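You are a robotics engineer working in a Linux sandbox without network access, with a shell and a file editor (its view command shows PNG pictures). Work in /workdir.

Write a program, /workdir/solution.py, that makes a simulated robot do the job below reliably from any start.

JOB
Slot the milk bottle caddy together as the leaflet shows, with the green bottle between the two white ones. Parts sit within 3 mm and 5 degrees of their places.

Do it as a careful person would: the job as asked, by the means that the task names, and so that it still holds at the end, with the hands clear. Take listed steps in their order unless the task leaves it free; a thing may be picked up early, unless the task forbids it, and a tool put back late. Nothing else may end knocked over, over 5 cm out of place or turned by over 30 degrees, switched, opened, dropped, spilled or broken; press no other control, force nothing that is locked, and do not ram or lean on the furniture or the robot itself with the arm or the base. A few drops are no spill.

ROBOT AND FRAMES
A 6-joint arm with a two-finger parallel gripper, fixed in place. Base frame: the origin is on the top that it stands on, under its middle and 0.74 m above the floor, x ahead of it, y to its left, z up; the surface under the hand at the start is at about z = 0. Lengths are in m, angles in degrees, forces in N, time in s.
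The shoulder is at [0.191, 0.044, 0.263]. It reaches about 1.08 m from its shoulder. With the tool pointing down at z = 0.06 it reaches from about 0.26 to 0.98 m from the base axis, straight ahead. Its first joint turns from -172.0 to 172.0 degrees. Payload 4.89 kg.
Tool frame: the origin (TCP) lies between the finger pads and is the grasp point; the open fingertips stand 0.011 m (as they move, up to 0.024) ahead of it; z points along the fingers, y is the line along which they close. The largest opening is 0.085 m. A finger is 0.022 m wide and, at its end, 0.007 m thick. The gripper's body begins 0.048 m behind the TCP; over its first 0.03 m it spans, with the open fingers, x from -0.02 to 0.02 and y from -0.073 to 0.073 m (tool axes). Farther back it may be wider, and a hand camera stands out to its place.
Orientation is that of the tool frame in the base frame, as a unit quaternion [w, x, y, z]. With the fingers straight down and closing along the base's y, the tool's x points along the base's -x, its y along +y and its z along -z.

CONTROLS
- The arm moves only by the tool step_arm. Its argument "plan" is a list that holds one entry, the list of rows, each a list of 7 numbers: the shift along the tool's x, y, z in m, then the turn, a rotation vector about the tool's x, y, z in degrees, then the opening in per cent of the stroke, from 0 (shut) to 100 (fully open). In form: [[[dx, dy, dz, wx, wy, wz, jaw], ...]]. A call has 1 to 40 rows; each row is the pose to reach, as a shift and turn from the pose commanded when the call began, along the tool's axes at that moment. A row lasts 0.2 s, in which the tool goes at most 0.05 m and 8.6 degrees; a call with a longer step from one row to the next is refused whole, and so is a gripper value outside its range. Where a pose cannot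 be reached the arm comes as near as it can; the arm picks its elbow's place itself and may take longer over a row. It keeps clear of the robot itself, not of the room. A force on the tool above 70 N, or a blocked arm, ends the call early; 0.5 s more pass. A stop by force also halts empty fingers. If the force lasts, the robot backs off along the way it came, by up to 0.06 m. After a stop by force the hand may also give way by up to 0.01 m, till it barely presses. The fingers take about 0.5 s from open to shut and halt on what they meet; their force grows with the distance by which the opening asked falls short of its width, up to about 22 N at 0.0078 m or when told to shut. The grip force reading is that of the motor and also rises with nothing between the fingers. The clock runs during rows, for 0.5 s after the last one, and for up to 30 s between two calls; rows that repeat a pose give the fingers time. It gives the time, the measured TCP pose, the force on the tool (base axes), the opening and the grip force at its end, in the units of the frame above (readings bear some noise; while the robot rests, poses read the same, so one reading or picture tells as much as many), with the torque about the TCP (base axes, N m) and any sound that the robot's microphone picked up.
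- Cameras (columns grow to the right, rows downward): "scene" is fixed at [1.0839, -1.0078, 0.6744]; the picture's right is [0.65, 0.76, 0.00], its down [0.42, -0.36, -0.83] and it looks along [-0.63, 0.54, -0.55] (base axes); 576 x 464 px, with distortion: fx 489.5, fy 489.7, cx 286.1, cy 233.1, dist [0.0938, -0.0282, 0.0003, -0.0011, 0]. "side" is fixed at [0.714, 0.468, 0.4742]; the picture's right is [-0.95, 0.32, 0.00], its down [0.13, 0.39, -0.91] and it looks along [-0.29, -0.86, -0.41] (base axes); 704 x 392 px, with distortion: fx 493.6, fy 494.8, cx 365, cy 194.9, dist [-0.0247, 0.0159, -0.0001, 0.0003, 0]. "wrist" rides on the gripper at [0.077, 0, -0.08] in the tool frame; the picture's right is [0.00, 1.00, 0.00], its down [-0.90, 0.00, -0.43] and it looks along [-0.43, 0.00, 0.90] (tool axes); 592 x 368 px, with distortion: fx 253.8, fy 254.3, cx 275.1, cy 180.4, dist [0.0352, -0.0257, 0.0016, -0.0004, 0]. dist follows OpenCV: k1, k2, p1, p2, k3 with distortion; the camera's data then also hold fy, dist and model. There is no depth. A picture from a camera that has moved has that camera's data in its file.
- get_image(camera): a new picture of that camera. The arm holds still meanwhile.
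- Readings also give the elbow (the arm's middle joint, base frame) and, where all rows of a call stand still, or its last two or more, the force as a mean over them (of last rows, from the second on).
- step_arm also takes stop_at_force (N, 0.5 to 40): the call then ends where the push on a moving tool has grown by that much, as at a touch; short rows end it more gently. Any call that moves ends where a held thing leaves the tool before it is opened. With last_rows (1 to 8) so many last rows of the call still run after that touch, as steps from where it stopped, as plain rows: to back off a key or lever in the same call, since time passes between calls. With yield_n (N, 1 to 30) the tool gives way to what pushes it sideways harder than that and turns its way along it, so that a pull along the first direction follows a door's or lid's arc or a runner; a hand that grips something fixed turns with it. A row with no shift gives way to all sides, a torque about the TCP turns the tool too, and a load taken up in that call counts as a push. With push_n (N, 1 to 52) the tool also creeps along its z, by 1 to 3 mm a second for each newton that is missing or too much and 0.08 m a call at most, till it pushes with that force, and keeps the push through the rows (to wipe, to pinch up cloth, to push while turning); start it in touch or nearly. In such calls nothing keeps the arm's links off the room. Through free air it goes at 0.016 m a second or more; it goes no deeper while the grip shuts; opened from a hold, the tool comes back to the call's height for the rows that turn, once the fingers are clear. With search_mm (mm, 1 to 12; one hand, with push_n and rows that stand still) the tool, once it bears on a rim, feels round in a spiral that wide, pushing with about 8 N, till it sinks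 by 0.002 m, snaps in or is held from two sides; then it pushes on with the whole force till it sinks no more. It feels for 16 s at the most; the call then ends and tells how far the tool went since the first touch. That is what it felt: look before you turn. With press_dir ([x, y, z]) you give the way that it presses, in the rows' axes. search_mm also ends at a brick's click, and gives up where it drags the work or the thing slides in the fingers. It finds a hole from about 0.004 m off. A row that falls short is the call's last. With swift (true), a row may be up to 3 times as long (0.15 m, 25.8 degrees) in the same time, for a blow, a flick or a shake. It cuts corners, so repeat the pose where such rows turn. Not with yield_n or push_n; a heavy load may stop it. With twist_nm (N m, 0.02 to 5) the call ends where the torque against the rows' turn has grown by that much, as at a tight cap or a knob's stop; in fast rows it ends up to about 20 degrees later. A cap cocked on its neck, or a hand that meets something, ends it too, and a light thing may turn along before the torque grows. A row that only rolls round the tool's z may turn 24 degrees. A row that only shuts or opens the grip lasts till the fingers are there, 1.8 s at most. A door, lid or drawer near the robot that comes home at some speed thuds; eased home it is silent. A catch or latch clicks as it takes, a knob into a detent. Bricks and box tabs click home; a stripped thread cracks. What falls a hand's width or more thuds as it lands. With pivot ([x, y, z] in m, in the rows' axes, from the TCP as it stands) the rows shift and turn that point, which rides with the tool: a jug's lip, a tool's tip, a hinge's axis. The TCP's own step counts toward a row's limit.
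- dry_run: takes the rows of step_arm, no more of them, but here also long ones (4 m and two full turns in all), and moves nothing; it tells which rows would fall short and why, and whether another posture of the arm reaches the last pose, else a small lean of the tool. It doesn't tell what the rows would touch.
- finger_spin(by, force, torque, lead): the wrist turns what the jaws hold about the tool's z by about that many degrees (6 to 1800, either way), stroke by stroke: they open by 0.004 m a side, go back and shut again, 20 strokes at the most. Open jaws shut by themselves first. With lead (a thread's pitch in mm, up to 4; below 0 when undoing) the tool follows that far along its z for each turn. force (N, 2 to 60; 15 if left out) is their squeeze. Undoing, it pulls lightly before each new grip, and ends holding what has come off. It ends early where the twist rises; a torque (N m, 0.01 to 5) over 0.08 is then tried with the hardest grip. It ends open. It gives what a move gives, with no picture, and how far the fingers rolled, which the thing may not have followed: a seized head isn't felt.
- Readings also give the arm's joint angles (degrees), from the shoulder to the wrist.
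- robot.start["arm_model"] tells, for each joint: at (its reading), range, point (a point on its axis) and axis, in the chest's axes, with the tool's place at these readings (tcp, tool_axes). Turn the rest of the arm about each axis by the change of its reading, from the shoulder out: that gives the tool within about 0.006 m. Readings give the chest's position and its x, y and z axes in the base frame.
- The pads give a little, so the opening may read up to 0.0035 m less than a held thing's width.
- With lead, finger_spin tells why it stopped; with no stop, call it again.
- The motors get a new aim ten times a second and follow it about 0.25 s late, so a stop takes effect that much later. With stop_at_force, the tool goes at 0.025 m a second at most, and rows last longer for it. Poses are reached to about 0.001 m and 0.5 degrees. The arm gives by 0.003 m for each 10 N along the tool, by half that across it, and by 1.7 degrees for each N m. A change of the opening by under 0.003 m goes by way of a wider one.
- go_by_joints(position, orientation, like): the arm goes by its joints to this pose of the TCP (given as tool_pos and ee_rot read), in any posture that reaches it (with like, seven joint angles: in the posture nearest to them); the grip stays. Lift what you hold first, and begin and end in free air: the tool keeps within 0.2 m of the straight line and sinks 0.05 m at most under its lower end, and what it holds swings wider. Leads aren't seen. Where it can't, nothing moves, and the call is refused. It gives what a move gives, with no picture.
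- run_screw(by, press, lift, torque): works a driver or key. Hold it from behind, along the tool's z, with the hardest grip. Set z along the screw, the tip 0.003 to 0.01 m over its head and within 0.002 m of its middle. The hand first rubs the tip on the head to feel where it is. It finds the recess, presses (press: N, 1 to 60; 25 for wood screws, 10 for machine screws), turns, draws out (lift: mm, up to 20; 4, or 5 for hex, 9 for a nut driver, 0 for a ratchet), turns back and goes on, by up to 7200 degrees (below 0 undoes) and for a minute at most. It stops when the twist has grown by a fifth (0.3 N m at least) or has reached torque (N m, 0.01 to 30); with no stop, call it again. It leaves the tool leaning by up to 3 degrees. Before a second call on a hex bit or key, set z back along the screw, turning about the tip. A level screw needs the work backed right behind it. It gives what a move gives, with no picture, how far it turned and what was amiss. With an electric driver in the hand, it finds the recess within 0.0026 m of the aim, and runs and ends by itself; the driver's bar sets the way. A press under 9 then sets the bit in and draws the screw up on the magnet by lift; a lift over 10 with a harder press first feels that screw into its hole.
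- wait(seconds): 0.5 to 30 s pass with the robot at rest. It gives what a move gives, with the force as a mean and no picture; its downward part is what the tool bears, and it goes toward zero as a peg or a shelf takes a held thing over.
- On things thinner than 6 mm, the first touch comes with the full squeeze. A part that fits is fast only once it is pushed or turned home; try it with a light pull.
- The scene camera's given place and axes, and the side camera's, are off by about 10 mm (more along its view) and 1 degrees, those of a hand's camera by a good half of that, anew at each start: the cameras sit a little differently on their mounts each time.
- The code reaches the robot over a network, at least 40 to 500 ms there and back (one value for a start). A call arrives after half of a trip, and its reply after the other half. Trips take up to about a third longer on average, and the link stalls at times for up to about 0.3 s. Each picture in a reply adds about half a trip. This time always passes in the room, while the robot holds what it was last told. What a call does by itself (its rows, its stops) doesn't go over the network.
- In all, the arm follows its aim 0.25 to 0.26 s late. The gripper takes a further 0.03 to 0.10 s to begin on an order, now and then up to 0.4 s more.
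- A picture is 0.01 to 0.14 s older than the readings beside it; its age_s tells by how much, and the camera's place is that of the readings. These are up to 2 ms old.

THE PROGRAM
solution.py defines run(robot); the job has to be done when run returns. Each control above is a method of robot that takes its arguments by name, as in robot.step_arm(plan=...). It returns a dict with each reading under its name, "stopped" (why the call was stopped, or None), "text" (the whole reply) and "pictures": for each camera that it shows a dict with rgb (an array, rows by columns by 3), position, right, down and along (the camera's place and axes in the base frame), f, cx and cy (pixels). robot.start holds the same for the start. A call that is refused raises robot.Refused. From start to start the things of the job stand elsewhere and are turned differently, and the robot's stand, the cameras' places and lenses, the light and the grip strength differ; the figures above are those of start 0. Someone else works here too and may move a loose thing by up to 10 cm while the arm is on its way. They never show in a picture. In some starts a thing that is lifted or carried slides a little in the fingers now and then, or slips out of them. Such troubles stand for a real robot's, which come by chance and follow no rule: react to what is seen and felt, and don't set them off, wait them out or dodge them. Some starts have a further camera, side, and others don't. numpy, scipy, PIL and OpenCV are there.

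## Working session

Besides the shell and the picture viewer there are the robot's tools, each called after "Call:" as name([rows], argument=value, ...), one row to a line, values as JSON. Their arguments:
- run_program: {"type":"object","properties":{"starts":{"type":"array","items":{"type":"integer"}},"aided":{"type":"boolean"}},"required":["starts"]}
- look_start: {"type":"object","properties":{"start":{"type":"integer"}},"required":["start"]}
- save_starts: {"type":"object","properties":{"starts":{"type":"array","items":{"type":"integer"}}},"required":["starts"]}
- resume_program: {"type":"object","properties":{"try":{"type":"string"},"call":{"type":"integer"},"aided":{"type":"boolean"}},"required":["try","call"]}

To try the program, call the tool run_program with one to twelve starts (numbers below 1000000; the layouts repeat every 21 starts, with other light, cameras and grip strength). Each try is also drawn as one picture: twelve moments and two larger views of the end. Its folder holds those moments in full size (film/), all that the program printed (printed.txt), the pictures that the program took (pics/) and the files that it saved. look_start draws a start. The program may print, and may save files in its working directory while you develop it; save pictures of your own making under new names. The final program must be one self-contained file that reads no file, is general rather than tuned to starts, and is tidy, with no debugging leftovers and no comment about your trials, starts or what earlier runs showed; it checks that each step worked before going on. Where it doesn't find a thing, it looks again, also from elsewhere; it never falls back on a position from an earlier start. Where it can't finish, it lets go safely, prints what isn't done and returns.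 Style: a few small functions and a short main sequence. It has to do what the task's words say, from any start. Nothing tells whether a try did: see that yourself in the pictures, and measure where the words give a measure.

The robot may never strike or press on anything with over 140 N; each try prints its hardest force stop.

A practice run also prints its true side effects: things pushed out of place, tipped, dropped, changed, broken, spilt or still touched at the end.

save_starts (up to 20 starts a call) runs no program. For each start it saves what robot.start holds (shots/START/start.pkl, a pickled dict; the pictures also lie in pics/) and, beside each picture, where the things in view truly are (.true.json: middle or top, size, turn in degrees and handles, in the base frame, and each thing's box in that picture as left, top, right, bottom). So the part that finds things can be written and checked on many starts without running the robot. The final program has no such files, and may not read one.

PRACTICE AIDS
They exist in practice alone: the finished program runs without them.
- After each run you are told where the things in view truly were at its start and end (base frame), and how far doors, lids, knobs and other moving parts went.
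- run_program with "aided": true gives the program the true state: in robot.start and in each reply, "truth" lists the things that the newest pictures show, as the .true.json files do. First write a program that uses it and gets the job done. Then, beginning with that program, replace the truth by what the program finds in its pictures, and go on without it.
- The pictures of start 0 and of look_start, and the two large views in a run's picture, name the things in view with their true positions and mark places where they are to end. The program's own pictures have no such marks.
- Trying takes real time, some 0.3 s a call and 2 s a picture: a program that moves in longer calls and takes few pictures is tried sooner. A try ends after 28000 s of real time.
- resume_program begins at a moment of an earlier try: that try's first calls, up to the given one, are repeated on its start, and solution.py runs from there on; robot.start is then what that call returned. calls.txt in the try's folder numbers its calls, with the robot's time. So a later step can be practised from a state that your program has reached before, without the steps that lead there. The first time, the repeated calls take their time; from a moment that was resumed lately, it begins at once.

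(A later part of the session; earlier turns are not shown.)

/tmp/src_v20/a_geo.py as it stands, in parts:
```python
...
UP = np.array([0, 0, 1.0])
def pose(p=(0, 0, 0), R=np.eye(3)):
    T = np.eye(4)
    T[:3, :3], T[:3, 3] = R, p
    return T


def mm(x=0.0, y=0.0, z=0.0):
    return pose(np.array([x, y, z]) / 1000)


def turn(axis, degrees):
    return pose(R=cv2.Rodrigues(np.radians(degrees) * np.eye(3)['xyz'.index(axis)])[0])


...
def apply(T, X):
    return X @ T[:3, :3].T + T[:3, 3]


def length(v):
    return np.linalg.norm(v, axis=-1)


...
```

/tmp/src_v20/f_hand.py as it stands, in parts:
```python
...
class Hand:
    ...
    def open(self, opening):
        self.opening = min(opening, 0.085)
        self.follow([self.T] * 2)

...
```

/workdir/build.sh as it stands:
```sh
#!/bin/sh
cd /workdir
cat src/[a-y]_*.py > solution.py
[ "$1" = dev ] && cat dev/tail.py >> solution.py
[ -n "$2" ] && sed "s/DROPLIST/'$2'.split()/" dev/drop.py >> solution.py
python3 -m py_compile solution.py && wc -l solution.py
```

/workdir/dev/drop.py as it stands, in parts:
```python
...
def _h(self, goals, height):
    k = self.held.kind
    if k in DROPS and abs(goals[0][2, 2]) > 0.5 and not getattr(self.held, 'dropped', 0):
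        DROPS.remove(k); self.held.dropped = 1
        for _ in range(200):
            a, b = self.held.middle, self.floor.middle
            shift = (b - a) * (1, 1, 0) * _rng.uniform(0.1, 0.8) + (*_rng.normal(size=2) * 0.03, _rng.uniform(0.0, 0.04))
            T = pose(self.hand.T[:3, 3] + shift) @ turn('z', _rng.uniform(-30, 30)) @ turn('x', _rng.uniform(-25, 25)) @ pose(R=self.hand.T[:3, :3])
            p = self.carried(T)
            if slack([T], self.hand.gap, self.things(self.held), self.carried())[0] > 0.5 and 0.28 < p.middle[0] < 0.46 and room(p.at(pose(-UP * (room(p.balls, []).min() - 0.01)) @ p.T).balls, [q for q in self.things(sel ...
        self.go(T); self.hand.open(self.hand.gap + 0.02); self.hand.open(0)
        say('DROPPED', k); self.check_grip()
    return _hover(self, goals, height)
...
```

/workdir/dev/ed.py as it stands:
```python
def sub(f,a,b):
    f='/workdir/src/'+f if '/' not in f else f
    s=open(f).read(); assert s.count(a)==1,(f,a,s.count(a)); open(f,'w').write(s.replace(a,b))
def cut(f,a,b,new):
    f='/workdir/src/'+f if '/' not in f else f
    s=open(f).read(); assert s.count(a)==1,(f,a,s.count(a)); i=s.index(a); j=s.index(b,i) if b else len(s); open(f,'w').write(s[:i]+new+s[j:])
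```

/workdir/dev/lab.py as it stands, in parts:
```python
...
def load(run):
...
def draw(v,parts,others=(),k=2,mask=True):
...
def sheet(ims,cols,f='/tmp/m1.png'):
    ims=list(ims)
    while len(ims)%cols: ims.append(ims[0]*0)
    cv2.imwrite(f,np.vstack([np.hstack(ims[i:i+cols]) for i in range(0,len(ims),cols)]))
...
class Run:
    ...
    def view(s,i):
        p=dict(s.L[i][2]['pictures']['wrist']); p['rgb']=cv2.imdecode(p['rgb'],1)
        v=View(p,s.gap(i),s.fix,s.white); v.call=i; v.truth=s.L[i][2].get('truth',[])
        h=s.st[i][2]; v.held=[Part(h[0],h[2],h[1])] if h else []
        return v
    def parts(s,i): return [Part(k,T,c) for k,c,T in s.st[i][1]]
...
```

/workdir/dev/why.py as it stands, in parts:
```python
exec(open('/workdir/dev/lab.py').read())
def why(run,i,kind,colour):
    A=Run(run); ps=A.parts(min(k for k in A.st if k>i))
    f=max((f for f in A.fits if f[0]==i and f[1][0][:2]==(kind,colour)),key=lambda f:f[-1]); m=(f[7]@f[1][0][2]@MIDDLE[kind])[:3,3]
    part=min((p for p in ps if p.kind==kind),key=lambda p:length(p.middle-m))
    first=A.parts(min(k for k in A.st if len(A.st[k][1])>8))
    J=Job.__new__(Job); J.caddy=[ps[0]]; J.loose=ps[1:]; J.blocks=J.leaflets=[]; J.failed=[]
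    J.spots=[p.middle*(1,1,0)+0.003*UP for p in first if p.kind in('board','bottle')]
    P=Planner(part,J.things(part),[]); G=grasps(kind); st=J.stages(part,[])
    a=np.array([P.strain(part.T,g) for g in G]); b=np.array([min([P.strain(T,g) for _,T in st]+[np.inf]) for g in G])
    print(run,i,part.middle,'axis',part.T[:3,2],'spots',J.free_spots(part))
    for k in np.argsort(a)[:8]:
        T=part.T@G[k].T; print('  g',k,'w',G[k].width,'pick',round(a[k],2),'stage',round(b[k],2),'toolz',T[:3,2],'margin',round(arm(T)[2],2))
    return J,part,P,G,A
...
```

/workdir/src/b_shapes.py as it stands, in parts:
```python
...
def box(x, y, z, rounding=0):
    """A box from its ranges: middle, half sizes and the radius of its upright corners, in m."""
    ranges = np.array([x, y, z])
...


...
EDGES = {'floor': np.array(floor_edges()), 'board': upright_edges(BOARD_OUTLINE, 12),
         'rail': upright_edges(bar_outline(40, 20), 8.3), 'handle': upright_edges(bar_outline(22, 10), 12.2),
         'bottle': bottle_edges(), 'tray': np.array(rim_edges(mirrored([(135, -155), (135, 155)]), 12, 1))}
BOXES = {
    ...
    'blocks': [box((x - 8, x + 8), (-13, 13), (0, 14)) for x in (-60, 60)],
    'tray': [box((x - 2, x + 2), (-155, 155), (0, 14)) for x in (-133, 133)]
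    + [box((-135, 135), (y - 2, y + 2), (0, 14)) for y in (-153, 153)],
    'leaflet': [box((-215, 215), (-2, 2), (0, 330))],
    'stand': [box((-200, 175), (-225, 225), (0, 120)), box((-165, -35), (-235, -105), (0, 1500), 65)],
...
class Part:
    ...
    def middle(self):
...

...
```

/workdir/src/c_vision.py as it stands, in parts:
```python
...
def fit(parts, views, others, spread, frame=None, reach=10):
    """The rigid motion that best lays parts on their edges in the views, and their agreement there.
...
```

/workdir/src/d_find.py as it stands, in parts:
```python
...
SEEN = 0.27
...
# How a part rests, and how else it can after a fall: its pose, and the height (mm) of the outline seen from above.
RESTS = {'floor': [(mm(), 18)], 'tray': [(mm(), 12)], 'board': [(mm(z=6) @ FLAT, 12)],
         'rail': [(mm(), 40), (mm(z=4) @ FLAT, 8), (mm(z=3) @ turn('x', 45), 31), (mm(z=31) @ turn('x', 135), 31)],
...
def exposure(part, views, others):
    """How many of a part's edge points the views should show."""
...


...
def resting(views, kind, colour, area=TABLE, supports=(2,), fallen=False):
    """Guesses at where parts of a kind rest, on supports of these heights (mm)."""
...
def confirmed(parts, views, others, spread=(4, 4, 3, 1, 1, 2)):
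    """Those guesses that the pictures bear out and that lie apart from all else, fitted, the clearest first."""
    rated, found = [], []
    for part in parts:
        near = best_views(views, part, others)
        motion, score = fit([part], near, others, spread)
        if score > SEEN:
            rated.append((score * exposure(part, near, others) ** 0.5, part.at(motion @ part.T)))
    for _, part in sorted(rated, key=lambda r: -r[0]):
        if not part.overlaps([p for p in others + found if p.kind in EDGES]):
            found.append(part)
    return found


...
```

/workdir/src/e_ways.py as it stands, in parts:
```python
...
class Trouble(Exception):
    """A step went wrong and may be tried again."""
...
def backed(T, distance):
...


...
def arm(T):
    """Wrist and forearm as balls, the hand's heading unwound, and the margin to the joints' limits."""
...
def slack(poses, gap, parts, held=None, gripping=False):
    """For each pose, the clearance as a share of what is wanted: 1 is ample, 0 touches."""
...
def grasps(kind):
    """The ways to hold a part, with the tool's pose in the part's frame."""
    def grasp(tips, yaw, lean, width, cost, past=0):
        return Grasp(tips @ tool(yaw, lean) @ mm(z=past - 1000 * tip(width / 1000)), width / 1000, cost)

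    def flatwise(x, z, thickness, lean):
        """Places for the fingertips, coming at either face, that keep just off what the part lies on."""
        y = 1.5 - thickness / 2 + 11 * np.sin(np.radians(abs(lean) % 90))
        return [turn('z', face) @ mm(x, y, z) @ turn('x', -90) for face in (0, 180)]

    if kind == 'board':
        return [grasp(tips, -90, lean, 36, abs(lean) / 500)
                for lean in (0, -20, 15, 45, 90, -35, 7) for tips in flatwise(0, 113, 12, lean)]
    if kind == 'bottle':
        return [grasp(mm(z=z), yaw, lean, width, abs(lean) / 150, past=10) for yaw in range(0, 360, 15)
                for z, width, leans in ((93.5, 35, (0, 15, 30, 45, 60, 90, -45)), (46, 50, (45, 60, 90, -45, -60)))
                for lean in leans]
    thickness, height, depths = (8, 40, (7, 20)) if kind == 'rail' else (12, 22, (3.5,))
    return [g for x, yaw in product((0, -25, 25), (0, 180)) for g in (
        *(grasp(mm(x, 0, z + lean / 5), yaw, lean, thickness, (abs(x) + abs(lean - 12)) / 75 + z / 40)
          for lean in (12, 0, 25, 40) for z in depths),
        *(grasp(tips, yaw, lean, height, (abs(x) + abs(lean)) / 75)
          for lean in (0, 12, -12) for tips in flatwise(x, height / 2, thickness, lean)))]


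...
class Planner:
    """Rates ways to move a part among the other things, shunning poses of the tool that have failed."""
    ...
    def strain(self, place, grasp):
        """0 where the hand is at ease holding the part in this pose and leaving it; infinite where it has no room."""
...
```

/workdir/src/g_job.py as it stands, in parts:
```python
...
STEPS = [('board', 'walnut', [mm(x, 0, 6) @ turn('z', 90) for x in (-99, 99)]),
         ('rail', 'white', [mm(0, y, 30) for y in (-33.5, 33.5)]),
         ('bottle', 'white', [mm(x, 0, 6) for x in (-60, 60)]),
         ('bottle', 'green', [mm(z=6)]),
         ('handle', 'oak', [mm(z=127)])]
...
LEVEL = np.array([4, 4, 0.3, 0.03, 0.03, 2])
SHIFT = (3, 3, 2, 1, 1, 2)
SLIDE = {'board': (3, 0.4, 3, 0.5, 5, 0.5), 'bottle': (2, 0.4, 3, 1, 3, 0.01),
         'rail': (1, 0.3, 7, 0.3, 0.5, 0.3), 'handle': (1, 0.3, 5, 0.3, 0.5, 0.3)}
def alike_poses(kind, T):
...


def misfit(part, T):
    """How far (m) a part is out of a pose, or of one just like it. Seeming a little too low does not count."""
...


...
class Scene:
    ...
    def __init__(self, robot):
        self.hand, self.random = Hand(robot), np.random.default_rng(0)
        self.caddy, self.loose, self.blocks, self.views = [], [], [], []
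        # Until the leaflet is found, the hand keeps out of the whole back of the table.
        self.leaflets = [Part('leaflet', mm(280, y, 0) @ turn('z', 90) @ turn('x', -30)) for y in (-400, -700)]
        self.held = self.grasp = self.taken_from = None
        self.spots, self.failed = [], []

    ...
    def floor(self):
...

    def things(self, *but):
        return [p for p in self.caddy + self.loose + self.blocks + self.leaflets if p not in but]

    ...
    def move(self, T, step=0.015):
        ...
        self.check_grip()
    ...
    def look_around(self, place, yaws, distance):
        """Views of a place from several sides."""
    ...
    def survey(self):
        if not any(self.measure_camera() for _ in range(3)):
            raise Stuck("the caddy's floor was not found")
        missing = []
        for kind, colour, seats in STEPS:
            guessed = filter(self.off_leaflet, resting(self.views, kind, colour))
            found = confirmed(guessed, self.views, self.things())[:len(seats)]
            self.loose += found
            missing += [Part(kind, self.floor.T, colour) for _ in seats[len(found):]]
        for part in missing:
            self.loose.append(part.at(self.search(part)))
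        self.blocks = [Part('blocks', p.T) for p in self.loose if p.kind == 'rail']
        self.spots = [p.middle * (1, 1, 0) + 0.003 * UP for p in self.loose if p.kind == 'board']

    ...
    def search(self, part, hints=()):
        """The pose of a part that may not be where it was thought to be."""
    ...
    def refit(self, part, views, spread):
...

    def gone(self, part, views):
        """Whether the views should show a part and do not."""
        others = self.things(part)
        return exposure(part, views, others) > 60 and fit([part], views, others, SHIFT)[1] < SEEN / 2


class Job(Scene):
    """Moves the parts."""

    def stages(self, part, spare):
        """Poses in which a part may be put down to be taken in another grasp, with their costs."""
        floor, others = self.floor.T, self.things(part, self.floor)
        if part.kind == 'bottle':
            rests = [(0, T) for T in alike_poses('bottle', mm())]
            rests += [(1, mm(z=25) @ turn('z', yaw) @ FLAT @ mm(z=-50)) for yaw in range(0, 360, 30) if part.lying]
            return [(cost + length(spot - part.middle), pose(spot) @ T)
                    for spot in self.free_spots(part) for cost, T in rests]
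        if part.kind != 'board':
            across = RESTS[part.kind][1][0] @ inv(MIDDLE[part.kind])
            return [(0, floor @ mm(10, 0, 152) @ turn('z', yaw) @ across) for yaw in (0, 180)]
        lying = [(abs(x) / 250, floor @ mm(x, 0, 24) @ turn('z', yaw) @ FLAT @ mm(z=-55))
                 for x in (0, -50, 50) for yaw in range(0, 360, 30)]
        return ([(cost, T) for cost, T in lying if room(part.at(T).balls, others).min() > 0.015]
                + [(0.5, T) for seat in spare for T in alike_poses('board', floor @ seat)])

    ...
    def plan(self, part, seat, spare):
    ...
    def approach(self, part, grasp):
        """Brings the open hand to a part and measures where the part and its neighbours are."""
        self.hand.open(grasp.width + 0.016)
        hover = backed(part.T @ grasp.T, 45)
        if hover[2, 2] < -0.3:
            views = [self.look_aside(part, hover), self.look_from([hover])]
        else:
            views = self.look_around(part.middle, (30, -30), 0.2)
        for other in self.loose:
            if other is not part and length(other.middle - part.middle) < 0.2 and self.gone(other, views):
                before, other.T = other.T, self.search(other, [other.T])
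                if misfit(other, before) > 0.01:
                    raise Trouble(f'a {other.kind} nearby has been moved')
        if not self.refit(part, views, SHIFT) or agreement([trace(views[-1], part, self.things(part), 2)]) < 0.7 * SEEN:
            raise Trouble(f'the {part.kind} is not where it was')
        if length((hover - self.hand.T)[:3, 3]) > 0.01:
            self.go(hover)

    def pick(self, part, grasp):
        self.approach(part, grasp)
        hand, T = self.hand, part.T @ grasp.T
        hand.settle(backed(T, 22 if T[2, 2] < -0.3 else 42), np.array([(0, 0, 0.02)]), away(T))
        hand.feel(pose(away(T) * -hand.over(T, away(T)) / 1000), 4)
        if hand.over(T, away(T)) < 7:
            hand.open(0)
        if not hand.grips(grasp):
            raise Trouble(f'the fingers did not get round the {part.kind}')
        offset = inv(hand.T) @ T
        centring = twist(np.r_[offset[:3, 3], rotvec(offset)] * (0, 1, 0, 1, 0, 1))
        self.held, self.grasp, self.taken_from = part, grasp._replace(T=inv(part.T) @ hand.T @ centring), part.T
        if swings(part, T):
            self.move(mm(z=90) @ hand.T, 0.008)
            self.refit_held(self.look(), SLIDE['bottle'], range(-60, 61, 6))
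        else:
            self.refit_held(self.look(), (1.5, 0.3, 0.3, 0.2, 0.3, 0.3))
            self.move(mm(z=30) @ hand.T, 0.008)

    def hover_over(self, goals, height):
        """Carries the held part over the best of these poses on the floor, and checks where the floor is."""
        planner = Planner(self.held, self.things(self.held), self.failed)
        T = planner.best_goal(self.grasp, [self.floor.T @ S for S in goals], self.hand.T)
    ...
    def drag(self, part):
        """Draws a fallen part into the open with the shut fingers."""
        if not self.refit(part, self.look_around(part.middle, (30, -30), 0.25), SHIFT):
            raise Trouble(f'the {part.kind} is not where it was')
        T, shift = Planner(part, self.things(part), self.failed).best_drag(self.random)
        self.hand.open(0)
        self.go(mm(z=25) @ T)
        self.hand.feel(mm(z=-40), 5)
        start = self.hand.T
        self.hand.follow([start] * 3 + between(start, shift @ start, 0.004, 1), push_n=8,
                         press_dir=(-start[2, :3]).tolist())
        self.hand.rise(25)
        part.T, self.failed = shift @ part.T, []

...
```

```bash
cd /workdir && cat > /tmp/e.py <<'EOF'
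exec(open('dev/ed.py').read())
sub('g_job.py', "        self.blocks = [Part('blocks', p.T) for p in self.loose if p.kind == 'rail']\n",
"""        trays = confirmed(resting(self.views, 'tray', 'dark', supports=(0,))[:2], self.views, self.things(), LEVEL)
        self.holders = trays + [Part('blocks', p.T) for p in self.loose if p.kind == 'rail']
""")
sub('g_job.py', "self.caddy, self.loose, self.blocks, self.views", "self.caddy, self.loose, self.holders, self.views")
sub('g_job.py', "self.loose + self.blocks + self.leaflets", "self.loose + self.holders + self.leaflets")
cut('g_job.py', "        for other in self.loose:\n            if other is not part and length", "        if not self.refit(part, views, SHIFT) or", "        self.check_neighbours(part, views)\n")
sub('g_job.py', """    def gone(self, part, views):
        \"\"\"Whether the views should show a part and do not.\"\"\"
        others = self.things(part)
        return exposure(part, views, others) > 60 and fit([part], views, others, SHIFT)[1] < SEEN / 2
""", """    def gone(self, part, views):
        \"\"\"Whether the views should show a part and do not.\"\"\"
        others = self.things(part)
        return exposure(part, views, others) > 60 and fit([part], views, others, SHIFT)[1] < SEEN / 2

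    def check_neighbours(self, part, views):
        for other in self.loose:
            if other is not part and length(other.middle - part.middle) < 0.2 and self.gone(other, views):
                before, other.T = other.T, self.search(other, [other.T])
                if misfit(other, before) > 0.01:
                    raise Trouble(f'a {other.kind} nearby has been moved')
""")
sub('g_job.py', """        if not self.refit(part, self.look_around(part.middle, (30, -30), 0.25), SHIFT):
""", """        views = self.look_around(part.middle, (30, -30), 0.25)
        self.check_neighbours(part, views)
        if not self.refit(part, views, SHIFT):
""")
EOF
python3 /tmp/e.py; sed -i 's/J.blocks=J.leaflets/J.holders=J.leaflets/' dev/why.py; grep -n blocks dev/*.py | cut -c1-120
for r in runs/01[5-9]_* runs/021_* runs/023_*; do echo "$r: $(grep -E 'slipped|left the tool' $r/printed.txt | cut -c15-45 | tr '\n' ';')"; done | grep -v ': $'
cat > /tmp/t.py <<'EOF'
exec(open('/workdir/dev/lab.py').read())
A=Run('026_start98'); ps=A.parts(max(k for k in A.st if k<=216))
me=min((p for p in ps if p.kind=='rail'),key=lambda p:p.middle[1]); me.T=mm(0,30)@me.T
J=Job.__new__(Job); J.caddy=ps[:3]; J.loose=ps[3:-1]; J.holders=[]; J.leaflets=ps[-1:]; J.failed=[]
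P=Planner(me,J.things(me),[]); G=grasps('rail'); st=J.stages(me,[])
goals=[T for S in STEPS[1][2] for T in alike_poses('rail',J.floor.T@S)]
for k,g in enumerate(G):
    if k>=22: break
    row=[]
    for _,S in st:
        T=S@g.T; row.append(f"{P.strain(S,g):5.1f} m{arm(T)[2]:5.1f} s{slack([T,backed(T,40)],g.width+.016,P.others,gripping=True).min():5.1f}")
    print(k,g.width,'pick',round(P.strain(me.T,g),1),'| stage',row,'| seat',np.round([P.strain(T,g) for T in goals],1))
EOF
OMP_NUM_THREADS=1 python3 /tmp/t.py
```

```text
dev/drop.py:16:            if slack([T], self.hand.gap, self.things(self.held), self.carried())[0] > 0.5 and 0.28 < p.mi
dev/t7.py:19:    j.blocks=[Part('blocks',p.T) for p in j.loose if p.kind=='rail']; j.spots=[p.middle*(1,1,0)+.003*UP for
runs/015_start12: the rail slipped out of the fin;the bottle slipped out of the f;the bottle slipped out of the f;the bottle slipped out of the f;the handle slipped out of the f;
runs/015_start7: the rail slipped out of the fin;the bottle slipped out of the f;the bottle slipped out of the f;the bottle slipped out of the f;
runs/016_start10: the board slipped out of the fi;the bottle slipped out of the f;the bottle slipped out of the f;the bottle slipped out of the f;
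runs/016_start15: the board slipped out of the fi;the board slipped out of the fi;stopped in row 4: the held thin;the bottle slipped out of the f;stopped in row 4: the held thin;the bottle slipped out of the f;the bottle slipped out of the f;
runs/016_start7: the board slipped out of the fi;the board slipped out of the fi;the bottle slipped out of the f;the bottle slipped out of the f;the bottle slipped out of the f;the bottle slipped out of the f;
runs/016_start9: stopped in row 4: the held thin;the board slipped out of the fi;the board slipped out of the fi;the bottle slipped out of the f;the bottle slipped out of the f;the bottle slipped out of the f;stopped in row 9: the held thin;
runs/017_start14: the rail slipped out of the fin;the rail slipped out of the fin;the bottle slipped out of the f;the bottle slipped out of the f;the handle slipped out of the f;
runs/017_start19: stopped in row 4: the held thin;the rail slipped out of the fin;the rail slipped out of the fin;the bottle slipped out of the f;the bottle slipped out of the f;the handle slipped out of the f;
runs/017_start9: the rail slipped out of the fin;the rail slipped out of the fin;stopped in row 7: the held thin;the bottle slipped out of the f;the handle slipped out of the f;
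runs/018_start25: stopped in row 7: the held thin;
runs/021_start10: the handle slipped out of the f;
0 0.008 pick inf | stage ['  inf m  0.6 s -1.5', '  inf m  0.7 s -1.1'] | seat [0.1 0.1 0.1 0.1]
1 0.008 pick inf | stage ['  inf m -0.1 s -2.3', '  inf m  0.6 s -1.1'] | seat [0. 0. 0. 0.]
2 0.008 pick inf | stage ['  inf m  0.2 s -2.0', '  inf m  2.8 s -1.1'] | seat [inf inf inf inf]
3 0.008 pick inf | stage ['  inf m -0.5 s -2.8', '  inf m  2.6 s -1.1'] | seat [1.1 1.1 1.1 1.1]
4 0.008 pick inf | stage ['  inf m  1.6 s -0.5', '  inf m -0.4 s -1.5'] | seat [inf inf inf inf]
5 0.008 pick inf | stage ['  inf m  0.9 s -1.2', '  inf m -0.4 s -2.0'] | seat [inf inf inf inf]
6 0.008 pick inf | stage ['  3.5 m  2.4 s  1.5', '  inf m -0.6 s -2.5'] | seat [inf inf inf inf]
7 0.008 pick inf | stage ['  3.8 m  2.4 s  0.7', '  inf m -0.6 s -2.6'] | seat [inf inf inf inf]
8 0.04 pick 0.0 | stage ['  0.0 m  6.0 s  2.9', '  0.0 m  7.9 s  2.9'] | seat [inf inf inf inf]
9 0.04 pick inf | stage ['  inf m -0.2 s-10.9', '  inf m -0.2 s-10.9'] | seat [inf inf inf inf]
10 0.04 pick 0.0 | stage ['  0.0 m  6.5 s  3.2', '  0.0 m  7.6 s  2.6'] | seat [inf inf inf inf]
11 0.04 pick inf | stage ['  inf m -0.2 s-10.6', '  inf m  0.3 s-10.6'] | seat [inf inf inf inf]
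12 0.04 pick 0.0 | stage ['  0.0 m  5.4 s  2.6', '  0.0 m  7.4 s  3.2'] | seat [inf inf inf inf]
13 0.04 pick inf | stage ['  inf m  0.3 s-10.6', '  inf m -0.2 s-10.6'] | seat [inf inf inf inf]
14 0.008 pick inf | stage ['  inf m -0.1 s -2.3', '  inf m  3.9 s -1.1'] | seat [0.1 0.1 0.1 0.1]
15 0.008 pick inf | stage ['  inf m -0.8 s -3.0', '  inf m  3.6 s -1.3'] | seat [0. 0. 0. 0.]
16 0.008 pick inf | stage ['  inf m  0.2 s -2.0', '  inf m  2.8 s -1.1'] | seat [inf inf inf inf]
17 0.008 pick inf | stage ['  inf m -0.5 s -2.8', '  inf m  2.6 s -1.1'] | seat [1.1 1.1 1.1 1.1]
18 0.008 pick inf | stage ['  inf m  0.1 s -2.1', '  inf m  4.1 s -0.7'] | seat [inf inf inf inf]
19 0.008 pick inf | stage ['  inf m -0.6 s -2.8', '  inf m  3.8 s -1.0'] | seat [inf inf inf inf]
20 0.008 pick inf | stage ['  inf m  1.0 s -1.1', '  inf m  4.3 s -0.3'] | seat [inf inf inf inf]
21 0.008 pick inf | stage ['  inf m  0.3 s -1.8', '  inf m  4.3 s -0.5'] | seat [inf inf inf inf]
```

```bash
cd /workdir && cat > /tmp/e.py <<'EOF'
exec(open('dev/ed.py').read())
cut('b_shapes.py', "    'tray': [box(", "    'leaflet': [box(", """    'tray': [box((x - 7, x + 7), (-155, 155), (0, 14)) for x in (-132, 132)]
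    + [box((-135, 135), (y - 7, y + 7), (0, 14)) for y in (-152, 152)],
""")
sub('d_find.py', "[p for p in others + found if p.kind in EDGES]", "[p for p in others + found if p.kind in EDGES and p.kind != 'tray']")
sub('g_job.py', """            return [(0, floor @ mm(10, 0, 152) @ turn('z', yaw) @ across) for yaw in (0, 180)]
""", """            upright = [(0.5, T) for T in alike_poses('rail', floor @ mm(z=116)) if part.kind == 'rail']
            return upright + [(0, floor @ mm(10, 0, 152) @ turn('z', yaw) @ across) for yaw in (0, 180)]
""")
sub('g_job.py', """            self.move(mm(z=30) @ hand.T, 0.008)

""", """            self.move(mm(z=30) @ hand.T, 0.008)
        if length(hand.reply['wrist_torque']) > 0.25:
            raise Trouble(f'something came up with the {part.kind}')

""")
sub('dev/drop.py', "q.kind != 'blocks'", "q.kind not in ('blocks', 'tray')")
EOF
python3 /tmp/e.py; cat dev/margins.py | head -30; python3 - <<'EOF'
import pickle,glob,numpy as np
# largest wrist torque while something is held and the move was free
w=[]
for f in sorted(glob.glob('/workdir/runs/02[1-6]_*/log.pkl')):
    L=pickle.load(open(f,'rb'))
    for i,(n,kw,r) in enumerate(L):
        if n=='step_arm' and kw['plan'][0][0][6]==0 and r['finger_gap']>0.005 and len(kw)==1 and r['tool_pos'][2]>0.06 and len(kw['plan'][0])>3:
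            w.append((round(float(np.linalg.norm(r['wrist_torque'])),2),f[14:26],i,r['finger_gap']))
w=[x for x in sorted(w,reverse=True) if x[1] not in('026_start59/','026_start43/')]; print(len(w),w[:8])
EOF
```

```text
exec(open('/workdir/dev/lab.py').read())
import collections
D=collections.defaultdict(list)
N={'floor': 'caddy floor', 'board': 'caddy end board', 'rail': 'caddy side rail', 'handle': 'caddy handle'}
for d in sorted(sum((glob.glob(f'/workdir/runs/{a}_*') for a in sys.argv[1:]),[])):
    if not os.path.exists(d+'/log.pkl'): continue
    R=Run(d.split('/')[-1])
    c0=min(f[0] for f in R.fits if f[1][0][0]=='board')
    tr=[t for e in R.L[:c0+1] for t in e[2].get('truth',[])]
    leaf=[p for p in R.parts(min(i for i in R.st if i>c0)) if p.kind=='leaflet']
    for f in R.fits:
        if f[0]==c0 and f[1][0][0]!='floor':
            k,c,T=f[1][0]; p=Part(k,f[7]@T,c); m=(p.T@(mm(z=73) if k=='board' else MIDDLE[k]))[:3,3]
            ok=any(t['name']==N.get(k,f'{c} milk bottle') and length(m-t['centre'])<0.008 for t in tr)
            inleaf=room(p.balls,leaf).min()<=-0.008
            near=any(length(m-t['centre'])<0.05 for t in tr if 'tray' not in t['name'])
            ex=exposure(p,[R.view(i) for i in f[2]],[Part(a,U,b) for a,b,U in f[3]]) if f[-1]>0.25 else 0
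            if not ok and f[-1]>0.3 and k=='rail': print(d[-8:],m,f[-1],ex)
            D[k,c,'true' if ok else 'leaf' if inleaf else 'near' if near else 'false'].append((round(float(f[-1]*ex**.5),1),d[-8:]))
for k,v in sorted(D.items()):
    v.sort(reverse=k[2]!='true'); print(k,len(v),[x[0] for x in v[:8]],v[0][1])
1218 [(0.13, '026_start47/', 176, 0.036), (0.09, '023_start98/', 134, 0.0362), (0.09, '023_start101', 107, 0.0363), (0.09, '022_start22/', 230, 0.0078), (0.09, '021_start9/l', 119, 0.036), (0.08, '026_start98/', 659, 0.0219), (0.08, '026_start100', 59, 0.0359), (0.08, '023_start98/', 234, 0.0344)]
```

```bash
cd /workdir && cat > dev/plans.py <<'EOF'
exec(open('/workdir/dev/lab.py').read())
for run in sys.argv[1:]:
    A=Run(run); ids=[i for i in sorted(A.st)][:12]; V=[A.view(i) for i in ids]
    k=min(k for k in A.st if len(A.st[k][1])>8 and A.st[k][2]); ps=A.parts(min(k for k in A.st if len(A.st[k][1])>8)); leaf=[p for p in A.parts(k) if p.kind=='leaflet']
    trays=confirmed(resting(V,'tray','dark',supports=(0,))[:2],V,ps,LEVEL); out=[]
    J=Job.__new__(Job); J.caddy=[ps[0]]; J.loose=[p for p in ps[1:] if p.kind in SLIDE]; B=[p for p in ps if p.kind=='blocks']; J.leaflets=leaf; J.failed=[]
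    J.spots=[p.middle*(1,1,0)+0.003*UP for p in J.loose if p.kind=='board']
    for kind,colour,seats in STEPS:
        while seats:
            part=min((p for p in J.loose if (p.kind,p.colour)==(kind,colour)),key=lambda p:length(p.middle-J.floor.middle))
            J.holders=B+trays
            W=[J.plan(part,s,[S for S in seats if S is not s]) for s in seats]; i=int(np.argmax([w.cost for w in W])); seat=seats[i]; seats=[S for S in seats if S is not seat]
            J.holders=B; w0=J.plan(part,seat,seats)
            out.append(f"{kind[:3]} {W[i].cost:.1f}"+('' if w0.grasp is W[i].grasp and abs(w0.cost-W[i].cost)<.05 else f"(was {w0.cost:.1f}{'' if w0.grasp is W[i].grasp else ' other'})")+('S' if W[i].stage is not None else ''))
            part.T=J.floor.T@seat; J.loose.remove(part); J.caddy.append(part)
    print(run,len(trays),' '.join(out),flush=True)
EOF
export OMP_NUM_THREADS=1; R=$(ls runs | grep -E '^0(19|21|22|23|24)_'); python3 dev/plans.py $(echo "$R" | head -12) > /tmp/o1 & python3 dev/plans.py $(echo "$R" | tail -n +13) > /tmp/o2; wait; cat /tmp/o1 /tmp/o2
```

```text
019_start0 0 boa 2.4S boa 1.2 rai 1.3 rai 1.3 bot 1.0 bot 1.0 bot 1.1 han 1.1
019_start27 0 boa 2.1S boa 2.2S rai 1.3 rai 1.3 bot 1.0 bot 1.1 bot 1.2 han 1.1
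019_start30 0 boa 2.2S boa 2.1S rai 1.3 rai 1.3 bot 1.0 bot 1.0 bot 1.1 han 1.1
021_start10 0 boa 2.1S boa 2.1S rai 1.5 rai 1.3 bot 1.0 bot 1.0 bot 1.2 han 1.1
021_start15 0 boa 2.1S boa 2.1S rai 1.3 rai 1.3 bot 1.0 bot 1.0 bot 1.1 han 1.1
021_start26 0 boa 2.1S boa 2.4S rai 1.3 rai 1.3 bot 1.0 bot 1.0 bot 1.2 han 1.1
021_start9 0 boa 2.2S boa 2.1S rai 1.3 rai 1.3 bot 1.0 bot 1.0 bot 1.1 han 1.1
022_start22 0 boa 2.1S boa 2.1S rai 1.3 rai 1.3 bot 1.0 bot 1.0 bot 1.1 han 1.1
022_start24 0 boa 2.1S boa 2.1S rai 1.3 rai 1.3 bot 1.0 bot 1.0 bot 1.2 han 1.1
022_start26 0 boa 2.1S boa 2.4S rai 1.3 rai 1.3 bot 1.0 bot 1.0 bot 1.2 han 1.1
022_start28 0 boa 2.1S boa 2.1S rai 1.3 rai 1.3 bot 1.0 bot 1.0 bot 1.1 han 1.1
023_start100 0 boa 2.1S boa 2.1S rai 1.3 rai 1.3 bot 1.0 bot 1.0 bot 1.1 han 1.1
023_start101 0 boa 2.1S boa 2.1S rai 1.3 rai 1.3 bot 1.0 bot 1.0 bot 1.1 han 1.1
023_start102 0 boa 2.1S boa 2.1S rai 1.3 rai 1.3 bot 1.0 bot 1.0 bot 1.2 han 1.1
023_start103 0 boa 2.1S boa 4.8S rai 1.7 rai 1.3 bot 1.0 bot 1.0 bot 1.2 han 1.1Traceback (most recent call last):
  File "/workdir/dev/plans.py", line 10, in <module>
    part=min((p for p in J.loose if (p.kind,p.colour)==(kind,colour)),key=lambda p:length(p.middle-J.floor.middle))
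ValueError: min() iterable argument is empty
```

```bash
cd /workdir && sed -i "s/(135, 155)\]), 12, 1))/(135, 155)]), 14, 1))/" src/b_shapes.py && sed -i "s/'tray': \[(mm(), 12)\]/'tray': [(mm(), 14)]/" src/d_find.py && sed -i "s/ps=A.parts(min(k for k in A.st if len(A.st\[k\]\[1\])>8))/ps=A.parts(min(k for k in A.st if len(A.st[k][1])>10))/" dev/plans.py
export OMP_NUM_THREADS=1; R=$(ls runs | grep -E '^0(19|21|22|23|24)_'); python3 dev/plans.py $(echo "$R" | head -12) > /tmp/o1 & python3 dev/plans.py $(echo "$R" | tail -n +13) > /tmp/o2; wait; cat /tmp/o1 /tmp/o2
```

```text
Still running in the background as job /tmp/bash_jobs.1000/44b3a7045b1c (pid 2980).
```

```bash
cat /tmp/bash_jobs.1000/44b3a7045b1c/stdout /tmp/bash_jobs.1000/44b3a7045b1c/stderr
```

```text
019_start0 2 boa 2.4S boa 1.2 rai 1.3 rai 1.3 bot 1.0 bot 1.0 bot 1.1 han 1.1
019_start27 2 boa 2.1S boa 2.2S rai 1.3 rai 1.3 bot 1.0 bot 1.1 bot 1.2 han 1.1
019_start30 2 boa 2.2S boa 2.1S rai 1.3 rai 1.3 bot 1.0 bot 1.0 bot 1.1 han 1.1
021_start10 2 boa 2.1S boa 2.1S rai 1.5 rai 1.3 bot 1.0 bot 1.0 bot 1.2 han 1.1
021_start15 2 boa 2.1S boa 2.1S rai 1.3 rai 1.3 bot 1.0 bot 1.0 bot 1.1 han inf(was 1.1)
021_start26 2 boa 2.1S boa 2.4S rai 1.3 rai 1.3 bot 1.0 bot 1.0 bot 1.2 han 1.1
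021_start9 2 boa 2.2S boa 2.1S rai 1.3 rai 1.3 bot 1.0 bot 1.0 bot 1.1 han 1.1
022_start22 2 boa 2.1S boa 2.1S rai 1.3 rai 1.3 bot 1.0 bot 1.0 bot 1.1 han 1.1
022_start24 2 boa 2.1S boa 2.1S rai 1.3 rai 1.3 bot 1.0 bot 1.0 bot 1.2 han 1.1
022_start26 2 boa 2.1S boa 2.4S rai 1.3 rai 1.3 bot 1.0 bot 1.0 bot 1.2 han 1.1
022_start28 2 boa 2.1S boa 2.1S rai 1.3 rai 1.3 bot 1.0 bot 1.0 bot 1.1 han 1.1
023_start100 2 boa 2.1S boa 2.1S rai 1.3 rai 1.3 bot 1.0 bot 1.0 bot 1.1 han inf(was 1.1)
023_start101 2 boa 2.1S boa 2.1S rai 1.3 rai 1.3 bot 1.0 bot 1.0 bot 1.1 han 1.1
023_start102 2 boa 2.1S boa 2.1S rai 1.3 rai 1.3 bot 1.0 bot 1.0 bot 1.2 han 1.1
023_start103 2 boa 2.1S boa 4.8S rai 1.7 rai 1.3 bot 1.0 bot 1.0 bot 1.2 han 1.1
023_start105 2 boa 2.4S boa 1.1 rai 1.3 rai 1.3 bot 1.0 bot 1.0 bot 1.1 han 1.1
023_start95 2 boa 2.1S boa 2.1S rai 1.3 rai 1.3 bot 1.0 bot 1.0 bot 1.0 han 1.1
023_start96 2 boa 2.1S boa 2.1S rai 1.3 rai 1.3 bot 1.0 bot 1.0 bot 1.1 han 1.1
023_start98 2 boa 2.1S boa 2.1S rai 1.5 rai 1.5 bot 1.0 bot 1.0 bot 1.1 han 1.1
024_start42 2 boa 2.4S boa 1.3 rai 1.3 rai 1.3 bot 1.0 bot 1.0 bot 1.1 han 1.1
024_start43 2 boa 2.1S boa 2.1S rai 1.3 rai 1.3 bot 1.0 bot 1.0 bot 1.1 han 1.1
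024_start47 2 boa 2.1S boa 2.4S rai 1.3 rai 1.3 bot 1.0 bot 1.0 bot 1.2 han 1.1
024_start50 2 boa 3.8S boa 2.1S rai 1.3 rai 1.3 bot 1.0 bot 1.0 bot 1.0 han 3.0(was 1.1 other)
024_start55 2 boa 2.1S boa 2.1S rai 1.3 rai 1.3 bot 1.0 bot 1.0 bot 1.1 han 1.1
024_start59 2 boa 2.1S boa 2.1S rai 1.3 rai 1.3 bot 1.0 bot 1.0 bot 1.1 han 1.1
```

```bash
cd /workdir && cat > /tmp/t.py <<'EOF'
exec(open('/workdir/dev/lab.py').read())
ims=[]
for run in ('021_start15','023_start100','024_start50'):
    A=Run(run); tr={}
    for i in range(1,60):
        for t in A.L[i][2].get('truth',[]): tr.setdefault(t['name'],t)
    h=tr['caddy handle']; t=tr['caddy rail tray']; T=pose(t['centre'])@turn('z',t['yaw'])
    print(run,apply(inv(T),np.array(h['centre']))*1000,h['yaw']-t['yaw'],h['centre'])
    k=min(k for k in A.st if A.st[k][2] and A.st[k][2][0]=='handle') if run!='024_start50' else None
    if k: ims.append(draw(A.view(k),[],k=1,mask=False))
sheet(ims,2)
EOF
OMP_NUM_THREADS=1 python3 /tmp/t.py
```

```text
021_start15 [-114.25   52.02    7.  ] -89.0 [0.353, -0.212, 0.016]
023_start100 [-116.39   -1.82    6.  ] -91.0 [0.397, -0.241, 0.015]
024_start50 [104.74 -19.36   6.  ] 91.0 [0.402, 0.033, 0.015]
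```

View /tmp/m1.png

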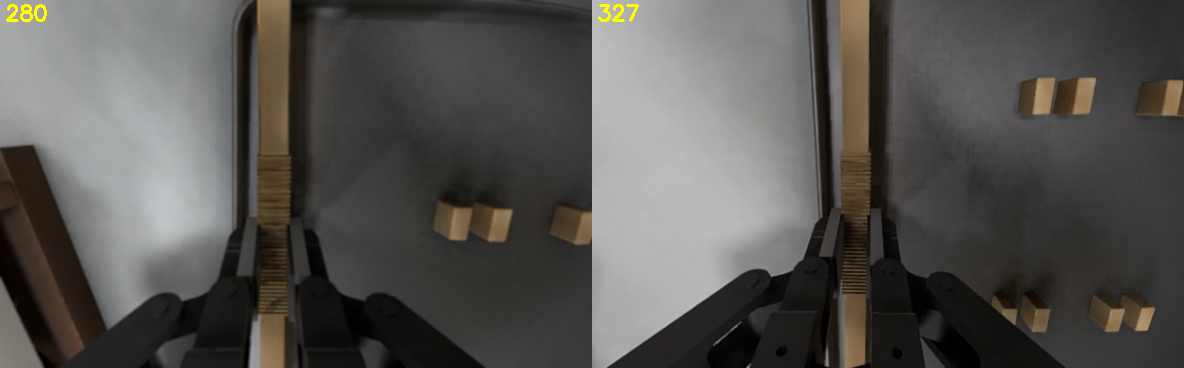

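```bash
cd /workdir && sed -i "s/else (12, 22, (3.5,))/else (12, 22, (3.5, 9))/" src/e_ways.py && export OMP_NUM_THREADS=1; python3 dev/plans.py 021_start15 024_start50 > /tmp/o1 & python3 dev/plans.py 023_start100 023_start98 > /tmp/o2; wait; cat /tmp/o1 /tmp/o2; ./build.sh dev "board bottle rail handle"
```

```text
021_start15 2 boa 2.1S boa 2.1S rai 1.3 rai 1.3 bot 1.0 bot 1.0 bot 1.1 han 1.3(was 1.1 other)
024_start50 2 boa 3.8S boa 2.1S rai 1.3 rai 1.3 bot 1.0 bot 1.0 bot 1.0 han 1.2(was 1.1 other)
023_start100 2 boa 2.1S boa 2.1S rai 1.3 rai 1.3 bot 1.0 bot 1.0 bot 1.1 han 1.4(was 1.1 other)
023_start98 2 boa 2.1S boa 2.1S rai 1.5 rai 1.5 bot 1.0 bot 1.0 bot 1.1 han 1.1
1507 solution.py
```

```bash
cd /workdir && ./build.sh dev "rail rail handle"
```

```text
1507 solution.py
```

Call:
run_program(starts=[43,59,98,100,15,50], aided=true)

```text
start 43: the program ran to its end; ended at 1428 s after 567 calls; force stops 0; side effects: none; picture: runs/027_start43/film.png
truly, at the start (base frame, m): caddy floor middle [0.365, -0.35, 0.009], turned 143.0 degrees; caddy end board middle [0.331, -0.831, 0.01], turned 85.0 degrees; caddy side rail middle [0.405, -0.073, 0.024], turned -172.0 degrees; caddy end board middle [0.342, -0.704, 0.01], turned 85.0 degrees; caddy side rail middle [0.397, -0.013, 0.024], turned -172.0 degrees; caddy handle middle [0.414, -0.14, 0.015], turned -172.0 degrees; white milk bottle middle [0.488, -0.687, 0.054], turned -114.0 degrees; green milk bottle middle [0.46, -0.859, 0.054], turned 22.0 degrees; white milk bottle middle [0.492, -0.782, 0.054], turned 175.0 degrees; caddy rail tray middle [0.403, -0.053, 0.009], turned 98.0 degrees; caddy leaflet middle [0.053, -0.505, 0.133], turned 94.0 degrees
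truly, at the end (base frame, m): caddy floor middle [0.365, -0.35, 0.009], turned 143.0 degrees; caddy end board middle [0.286, -0.291, 0.079], turned 53.0 degrees; caddy side rail middle [0.345, -0.377, 0.05], turned 143.0 degrees; caddy end board middle [0.444, -0.41, 0.079], turned -127.0 degrees; caddy side rail middle [0.405, -0.086, 0.008], turned -172.0 degrees; caddy handle middle [0.365, -0.351, 0.138], turned 143.0 degrees; white milk bottle middle [0.412, -0.387, 0.056], turned -120.0 degrees; green milk bottle middle [0.365, -0.35, 0.056], turned 15.0 degrees; white milk bottle middle [0.316, -0.314, 0.056], turned 169.0 degrees; caddy rail tray middle [0.399, -0.031, 0.009], turned 98.0 degrees
Trying again: the rail slipped out of the fingers.
Trying again: the rail slipped out of the fingers.
Trying again: the rail had to be drawn into the open.
Trying again: the rail had to be drawn into the open.
Trying again: the rail had to be drawn into the open.
Trying again: a handle nearby has been moved.
Trying again: the rail had to be drawn into the open.
Trying again: the rail had to be drawn into the open.
Trying again: a handle nearby has been moved.
STUCK the white rail did not go into its seat
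Trying again: the handle slipped out of the fingers.
The caddy is together.
calls 568 t 1427 cpu 378

start 59: the program ran to its end; ended at 1192 s after 518 calls; force stops 0; side effects: none; picture: runs/027_start59/film.png
truly, at the start (base frame, m): caddy floor middle [0.414, -0.435, 0.009], turned -128.0 degrees; caddy end board middle [0.359, -0.813, 0.01], turned 91.0 degrees; caddy side rail middle [0.402, -0.084, 0.024], turned 171.0 degrees; caddy end board middle [0.356, -0.685, 0.01], turned 91.0 degrees; caddy side rail middle [0.411, -0.024, 0.024], turned 171.0 degrees; caddy handle middle [0.391, -0.151, 0.015], turned 171.0 degrees; white milk bottle middle [0.535, -0.649, 0.054], turned 145.0 degrees; green milk bottle middle [0.516, -0.831, 0.054], turned -179.0 degrees; white milk bottle middle [0.514, -0.746, 0.054], turned -179.0 degrees; caddy leaflet middle [0.066, -0.456, 0.133], turned 90.0 degrees; caddy board tray middle [0.419, -0.748, 0.007], turned 91.0 degrees
truly, at the end (base frame, m): caddy floor middle [0.414, -0.436, 0.009], turned -128.0 degrees; caddy end board middle [0.476, -0.358, 0.079], turned -38.0 degrees; caddy side rail middle [0.388, -0.415, 0.05], turned 52.0 degrees; caddy end board middle [0.353, -0.514, 0.079], turned 142.0 degrees; caddy side rail middle [0.441, -0.456, 0.05], turned 52.0 degrees; caddy handle middle [0.414, -0.436, 0.138], turned 52.0 degrees; white milk bottle middle [0.377, -0.483, 0.056], turned 176.0 degrees; green milk bottle middle [0.415, -0.436, 0.056], turned -168.0 degrees; white milk bottle middle [0.452, -0.389, 0.056], turned -171.0 degrees; caddy board tray middle [0.419, -0.748, 0.007], turned 91.0 degrees; caddy leaflet middle [0.066, -0.456, 0.133], turned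 90.0 degrees
Trying again: the rail slipped out of the fingers.
Trying again: the rail slipped out of the fingers.
Trying again: the rail had to be drawn into the open.
Trying again: the handle slipped out of the fingers.
The caddy is together.
calls 519 t 1191 cpu 262

start 98: the program ran to its end; ended at 1137 s after 519 calls; force stops 0; side effects: none; picture: runs/027_start98/film.png
truly, at the start (base frame, m): caddy floor middle [0.409, -0.453, 0.009], turned -132.0 degrees; caddy end board middle [0.36, -0.841, 0.01], turned 103.0 degrees; caddy side rail middle [0.383, -0.146, 0.024], turned 179.0 degrees; caddy end board middle [0.332, -0.716, 0.01], turned 103.0 degrees; caddy side rail middle [0.384, -0.086, 0.024], turned 179.0 degrees; caddy handle middle [0.415, -0.113, 0.015], turned -179.0 degrees; white milk bottle middle [0.488, -0.649, 0.054], turned 165.0 degrees; green milk bottle middle [0.517, -0.827, 0.054], turned -167.0 degrees; white milk bottle middle [0.48, -0.761, 0.054], turned 129.0 degrees; caddy rail tray middle [0.383, -0.126, 0.009], turned 89.0 degrees
truly, at the end (base frame, m): caddy floor middle [0.409, -0.454, 0.009], turned -132.0 degrees; caddy end board middle [0.475, -0.381, 0.079], turned -42.0 degrees; caddy side rail middle [0.434, -0.477, 0.05], turned 48.0 degrees; caddy end board middle [0.343, -0.528, 0.079], turned -42.0 degrees; caddy side rail middle [0.384, -0.432, 0.05], turned -132.0 degrees; caddy handle middle [0.409, -0.455, 0.138], turned -132.0 degrees; white milk bottle middle [0.37, -0.5, 0.056], turned 167.0 degrees; green milk bottle middle [0.409, -0.454, 0.056], turned -165.0 degrees; white milk bottle middle [0.449, -0.409, 0.056], turned 132.0 degrees; caddy board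 tray middle [0.405, -0.765, 0.007], turned 103.0 degrees; caddy leaflet middle [0.082, -0.444, 0.133], turned 91.0 degrees
Trying again: the rail slipped out of the fingers.
Trying again: the rail slipped out of the fingers.
Trying again: the handle slipped out of the fingers.
The caddy is together.
calls 520 t 1136 cpu 248

start 100: the program ran to its end; ended at 1651 s after 713 calls; force stops 0; side effects: none; picture: runs/027_start100/film.png
truly, at the start (base frame, m): caddy floor middle [0.45, -0.505, 0.009], turned -161.0 degrees; caddy end board middle [0.354, -0.81, 0.01], turned 89.0 degrees; caddy side rail middle [0.382, -0.146, 0.024], turned -172.0 degrees; caddy end board middle [0.355, -0.682, 0.01], turned 89.0 degrees; caddy side rail middle [0.373, -0.087, 0.024], turned -172.0 degrees; caddy handle middle [0.397, -0.241, 0.015], turned 7.0 degrees; white milk bottle middle [0.498, -0.656, 0.054], turned 3.0 degrees; green milk bottle middle [0.509, -0.833, 0.054], turned 179.0 degrees; white milk bottle middle [0.51, -0.748, 0.054], turned 179.0 degrees; caddy leaflet middle [0.051, -0.48, 0.133], turned 82.0 degrees; caddy board tray middle [0.415, -0.747, 0.007], turned 89.0 degrees
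truly, at the end (base frame, m): caddy floor middle [0.449, -0.505, 0.009], turned -161.0 degrees; caddy end board middle [0.543, -0.472, 0.079], turned -71.0 degrees; caddy side rail middle [0.4, -0.421, 0.004], turned -165.0 degrees; caddy end board middle [0.356, -0.537, 0.079], turned 109.0 degrees; caddy side rail middle [0.438, -0.473, 0.05], turned -161.0 degrees; caddy handle middle [0.365, -0.399, 0.006], turned 15.0 degrees; white milk bottle middle [0.394, -0.524, 0.056], turned -23.0 degrees; green milk bottle middle [0.45, -0.504, 0.056], turned -176.0 degrees; white milk bottle middle [0.506, -0.485, 0.056], turned 140.0 degrees; caddy board tray middle [0.415, -0.747, 0.007], turned 89.0 degrees; caddy leaflet middle [0.051, -0.48, 0.133], turned 82.0 degrees
Trying again: stopped in row 20: the held thing left the tool; the commanded pose is now the measured one.
Trying again: the rail slipped out of the fingers.
Trying again: a handle nearby has been moved.
Trying again: the rail had to be drawn into the open.
Trying again: the rail had to be drawn into the open.
Trying again: the rail had to be drawn into the open.
Trying again: the rail had to be drawn into the open.
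Trying again: the rail had to be drawn into the open.
Trying again: the rail had to be drawn into the open.
STUCK the white rail did not go into its seat
Trying again: the rail is not where it was.
Trying again: the rail slipped out of the fingers.
Trying again: the fingers did not get round the handle.
Trying again: the handle slipped out of the fingers.
Trying again: the handle had to be drawn into the open.
Trying again: the handle had to be drawn into the open.
Trying again: the handle had to be drawn into the open.
Trying again: the handle had to be drawn into the open.
Trying again: the handle had to be drawn into the open.
Trying again: the handle had to be drawn into the open.
STUCK the oak handle did not go into its seat
The caddy is together.
calls 714 t 1651 cpu 518

start 15: the program ran to its end; ended at 856 s after 442 calls; force stops 0; side effects: none; picture: runs/027_start15/film.png
truly, at the start (base frame, m): caddy floor middle [0.451, -0.347, 0.009], turned 17.0 degrees; caddy end board middle [0.342, -0.814, 0.01], turned 88.0 degrees; caddy side rail middle [0.402, -0.116, 0.024], turned -178.0 degrees; caddy end board middle [0.346, -0.686, 0.01], turned 88.0 degrees; caddy side rail middle [0.4, -0.056, 0.024], turned -178.0 degrees; caddy handle middle [0.353, -0.212, 0.016], turned 3.0 degrees; white milk bottle middle [0.521, -0.564, 0.05], turned -92.0 degrees; green milk bottle middle [0.479, -0.836, 0.054], turned -165.0 degrees; white milk bottle middle [0.508, -0.697, 0.054], turned -59.0 degrees; caddy rail tray middle [0.401, -0.096, 0.009], turned 92.0 degrees; caddy leaflet middle [0.087, -0.468, 0.133], turned 94.0 degrees
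truly, at the end (base frame, m): caddy floor middle [0.451, -0.346, 0.009], turned 17.0 degrees; caddy end board middle [0.546, -0.318, 0.079], turned -73.0 degrees; caddy side rail middle [0.46, -0.379, 0.05], turned -163.0 degrees; caddy end board middle [0.356, -0.375, 0.079], turned 107.0 degrees; caddy side rail middle [0.441, -0.314, 0.05], turned -163.0 degrees; caddy handle middle [0.451, -0.346, 0.138], turned -163.0 degrees; white milk bottle middle [0.394, -0.364, 0.056], turned -90.0 degrees; green milk bottle middle [0.45, -0.346, 0.056], turned -178.0 degrees; white milk bottle middle [0.509, -0.328, 0.056], turned -58.0 degrees; caddy board tray middle [0.405, -0.751, 0.007], turned 88.0 degrees; caddy leaflet middle [0.087, -0.468, 0.133], turned 94.0 degrees
Trying again: stopped in row 4: the held thing left the tool; the commanded pose is now the measured one.
Trying again: the rail slipped out of the fingers.
Trying again: the rail slipped out of the fingers.
Trying again: the handle slipped out of the fingers.
The caddy is together.
calls 443 t 856 cpu 226

start 50: the program ran to its end; ended at 1082 s after 543 calls; force stops 0; side effects: none; picture: runs/027_start50/film.png
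truly, at the start (base frame, m): caddy floor middle [0.267, -0.416, 0.009], turned -88.0 degrees; caddy end board middle [0.282, -0.832, 0.01], turned 90.0 degrees; caddy side rail middle [0.378, -0.091, 0.024], turned 178.0 degrees; caddy end board middle [0.282, -0.704, 0.01], turned 90.0 degrees; caddy side rail middle [0.38, -0.031, 0.024], turned 178.0 degrees; caddy handle middle [0.402, 0.033, 0.015], turned 179.0 degrees; white milk bottle middle [0.383, -0.57, 0.05], turned -127.0 degrees; green milk bottle middle [0.452, -0.774, 0.054], turned 124.0 degrees; white milk bottle middle [0.455, -0.662, 0.054], turned 16.0 degrees; caddy rail tray middle [0.379, -0.071, 0.009], turned 88.0 degrees
truly, at the end (base frame, m): caddy floor middle [0.265, -0.413, 0.009], turned -88.0 degrees; caddy end board middle [0.268, -0.512, 0.079], turned -178.0 degrees; caddy side rail middle [0.298, -0.412, 0.05], turned -88.0 degrees; caddy end board middle [0.262, -0.314, 0.079], turned -178.0 degrees; caddy side rail middle [0.231, -0.414, 0.05], turned 92.0 degrees; caddy handle middle [0.265, -0.413, 0.138], turned -88.0 degrees; white milk bottle middle [0.267, -0.474, 0.056], turned -50.0 degrees; green milk bottle middle [0.265, -0.412, 0.056], turned 126.0 degrees; white milk bottle middle [0.263, -0.352, 0.056], turned 92.0 degrees; caddy leaflet middle [0.029, -0.5, 0.133], turned 102.0 degrees; caddy board tray middle [0.343, -0.768, 0.007], turned 90.0 degrees
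Trying again: the rail slipped out of the fingers.
Trying again: the rail slipped out of the fingers.
Trying again: the handle slipped out of the fingers.
The caddy is together.
calls 544 t 1081 cpu 229
```

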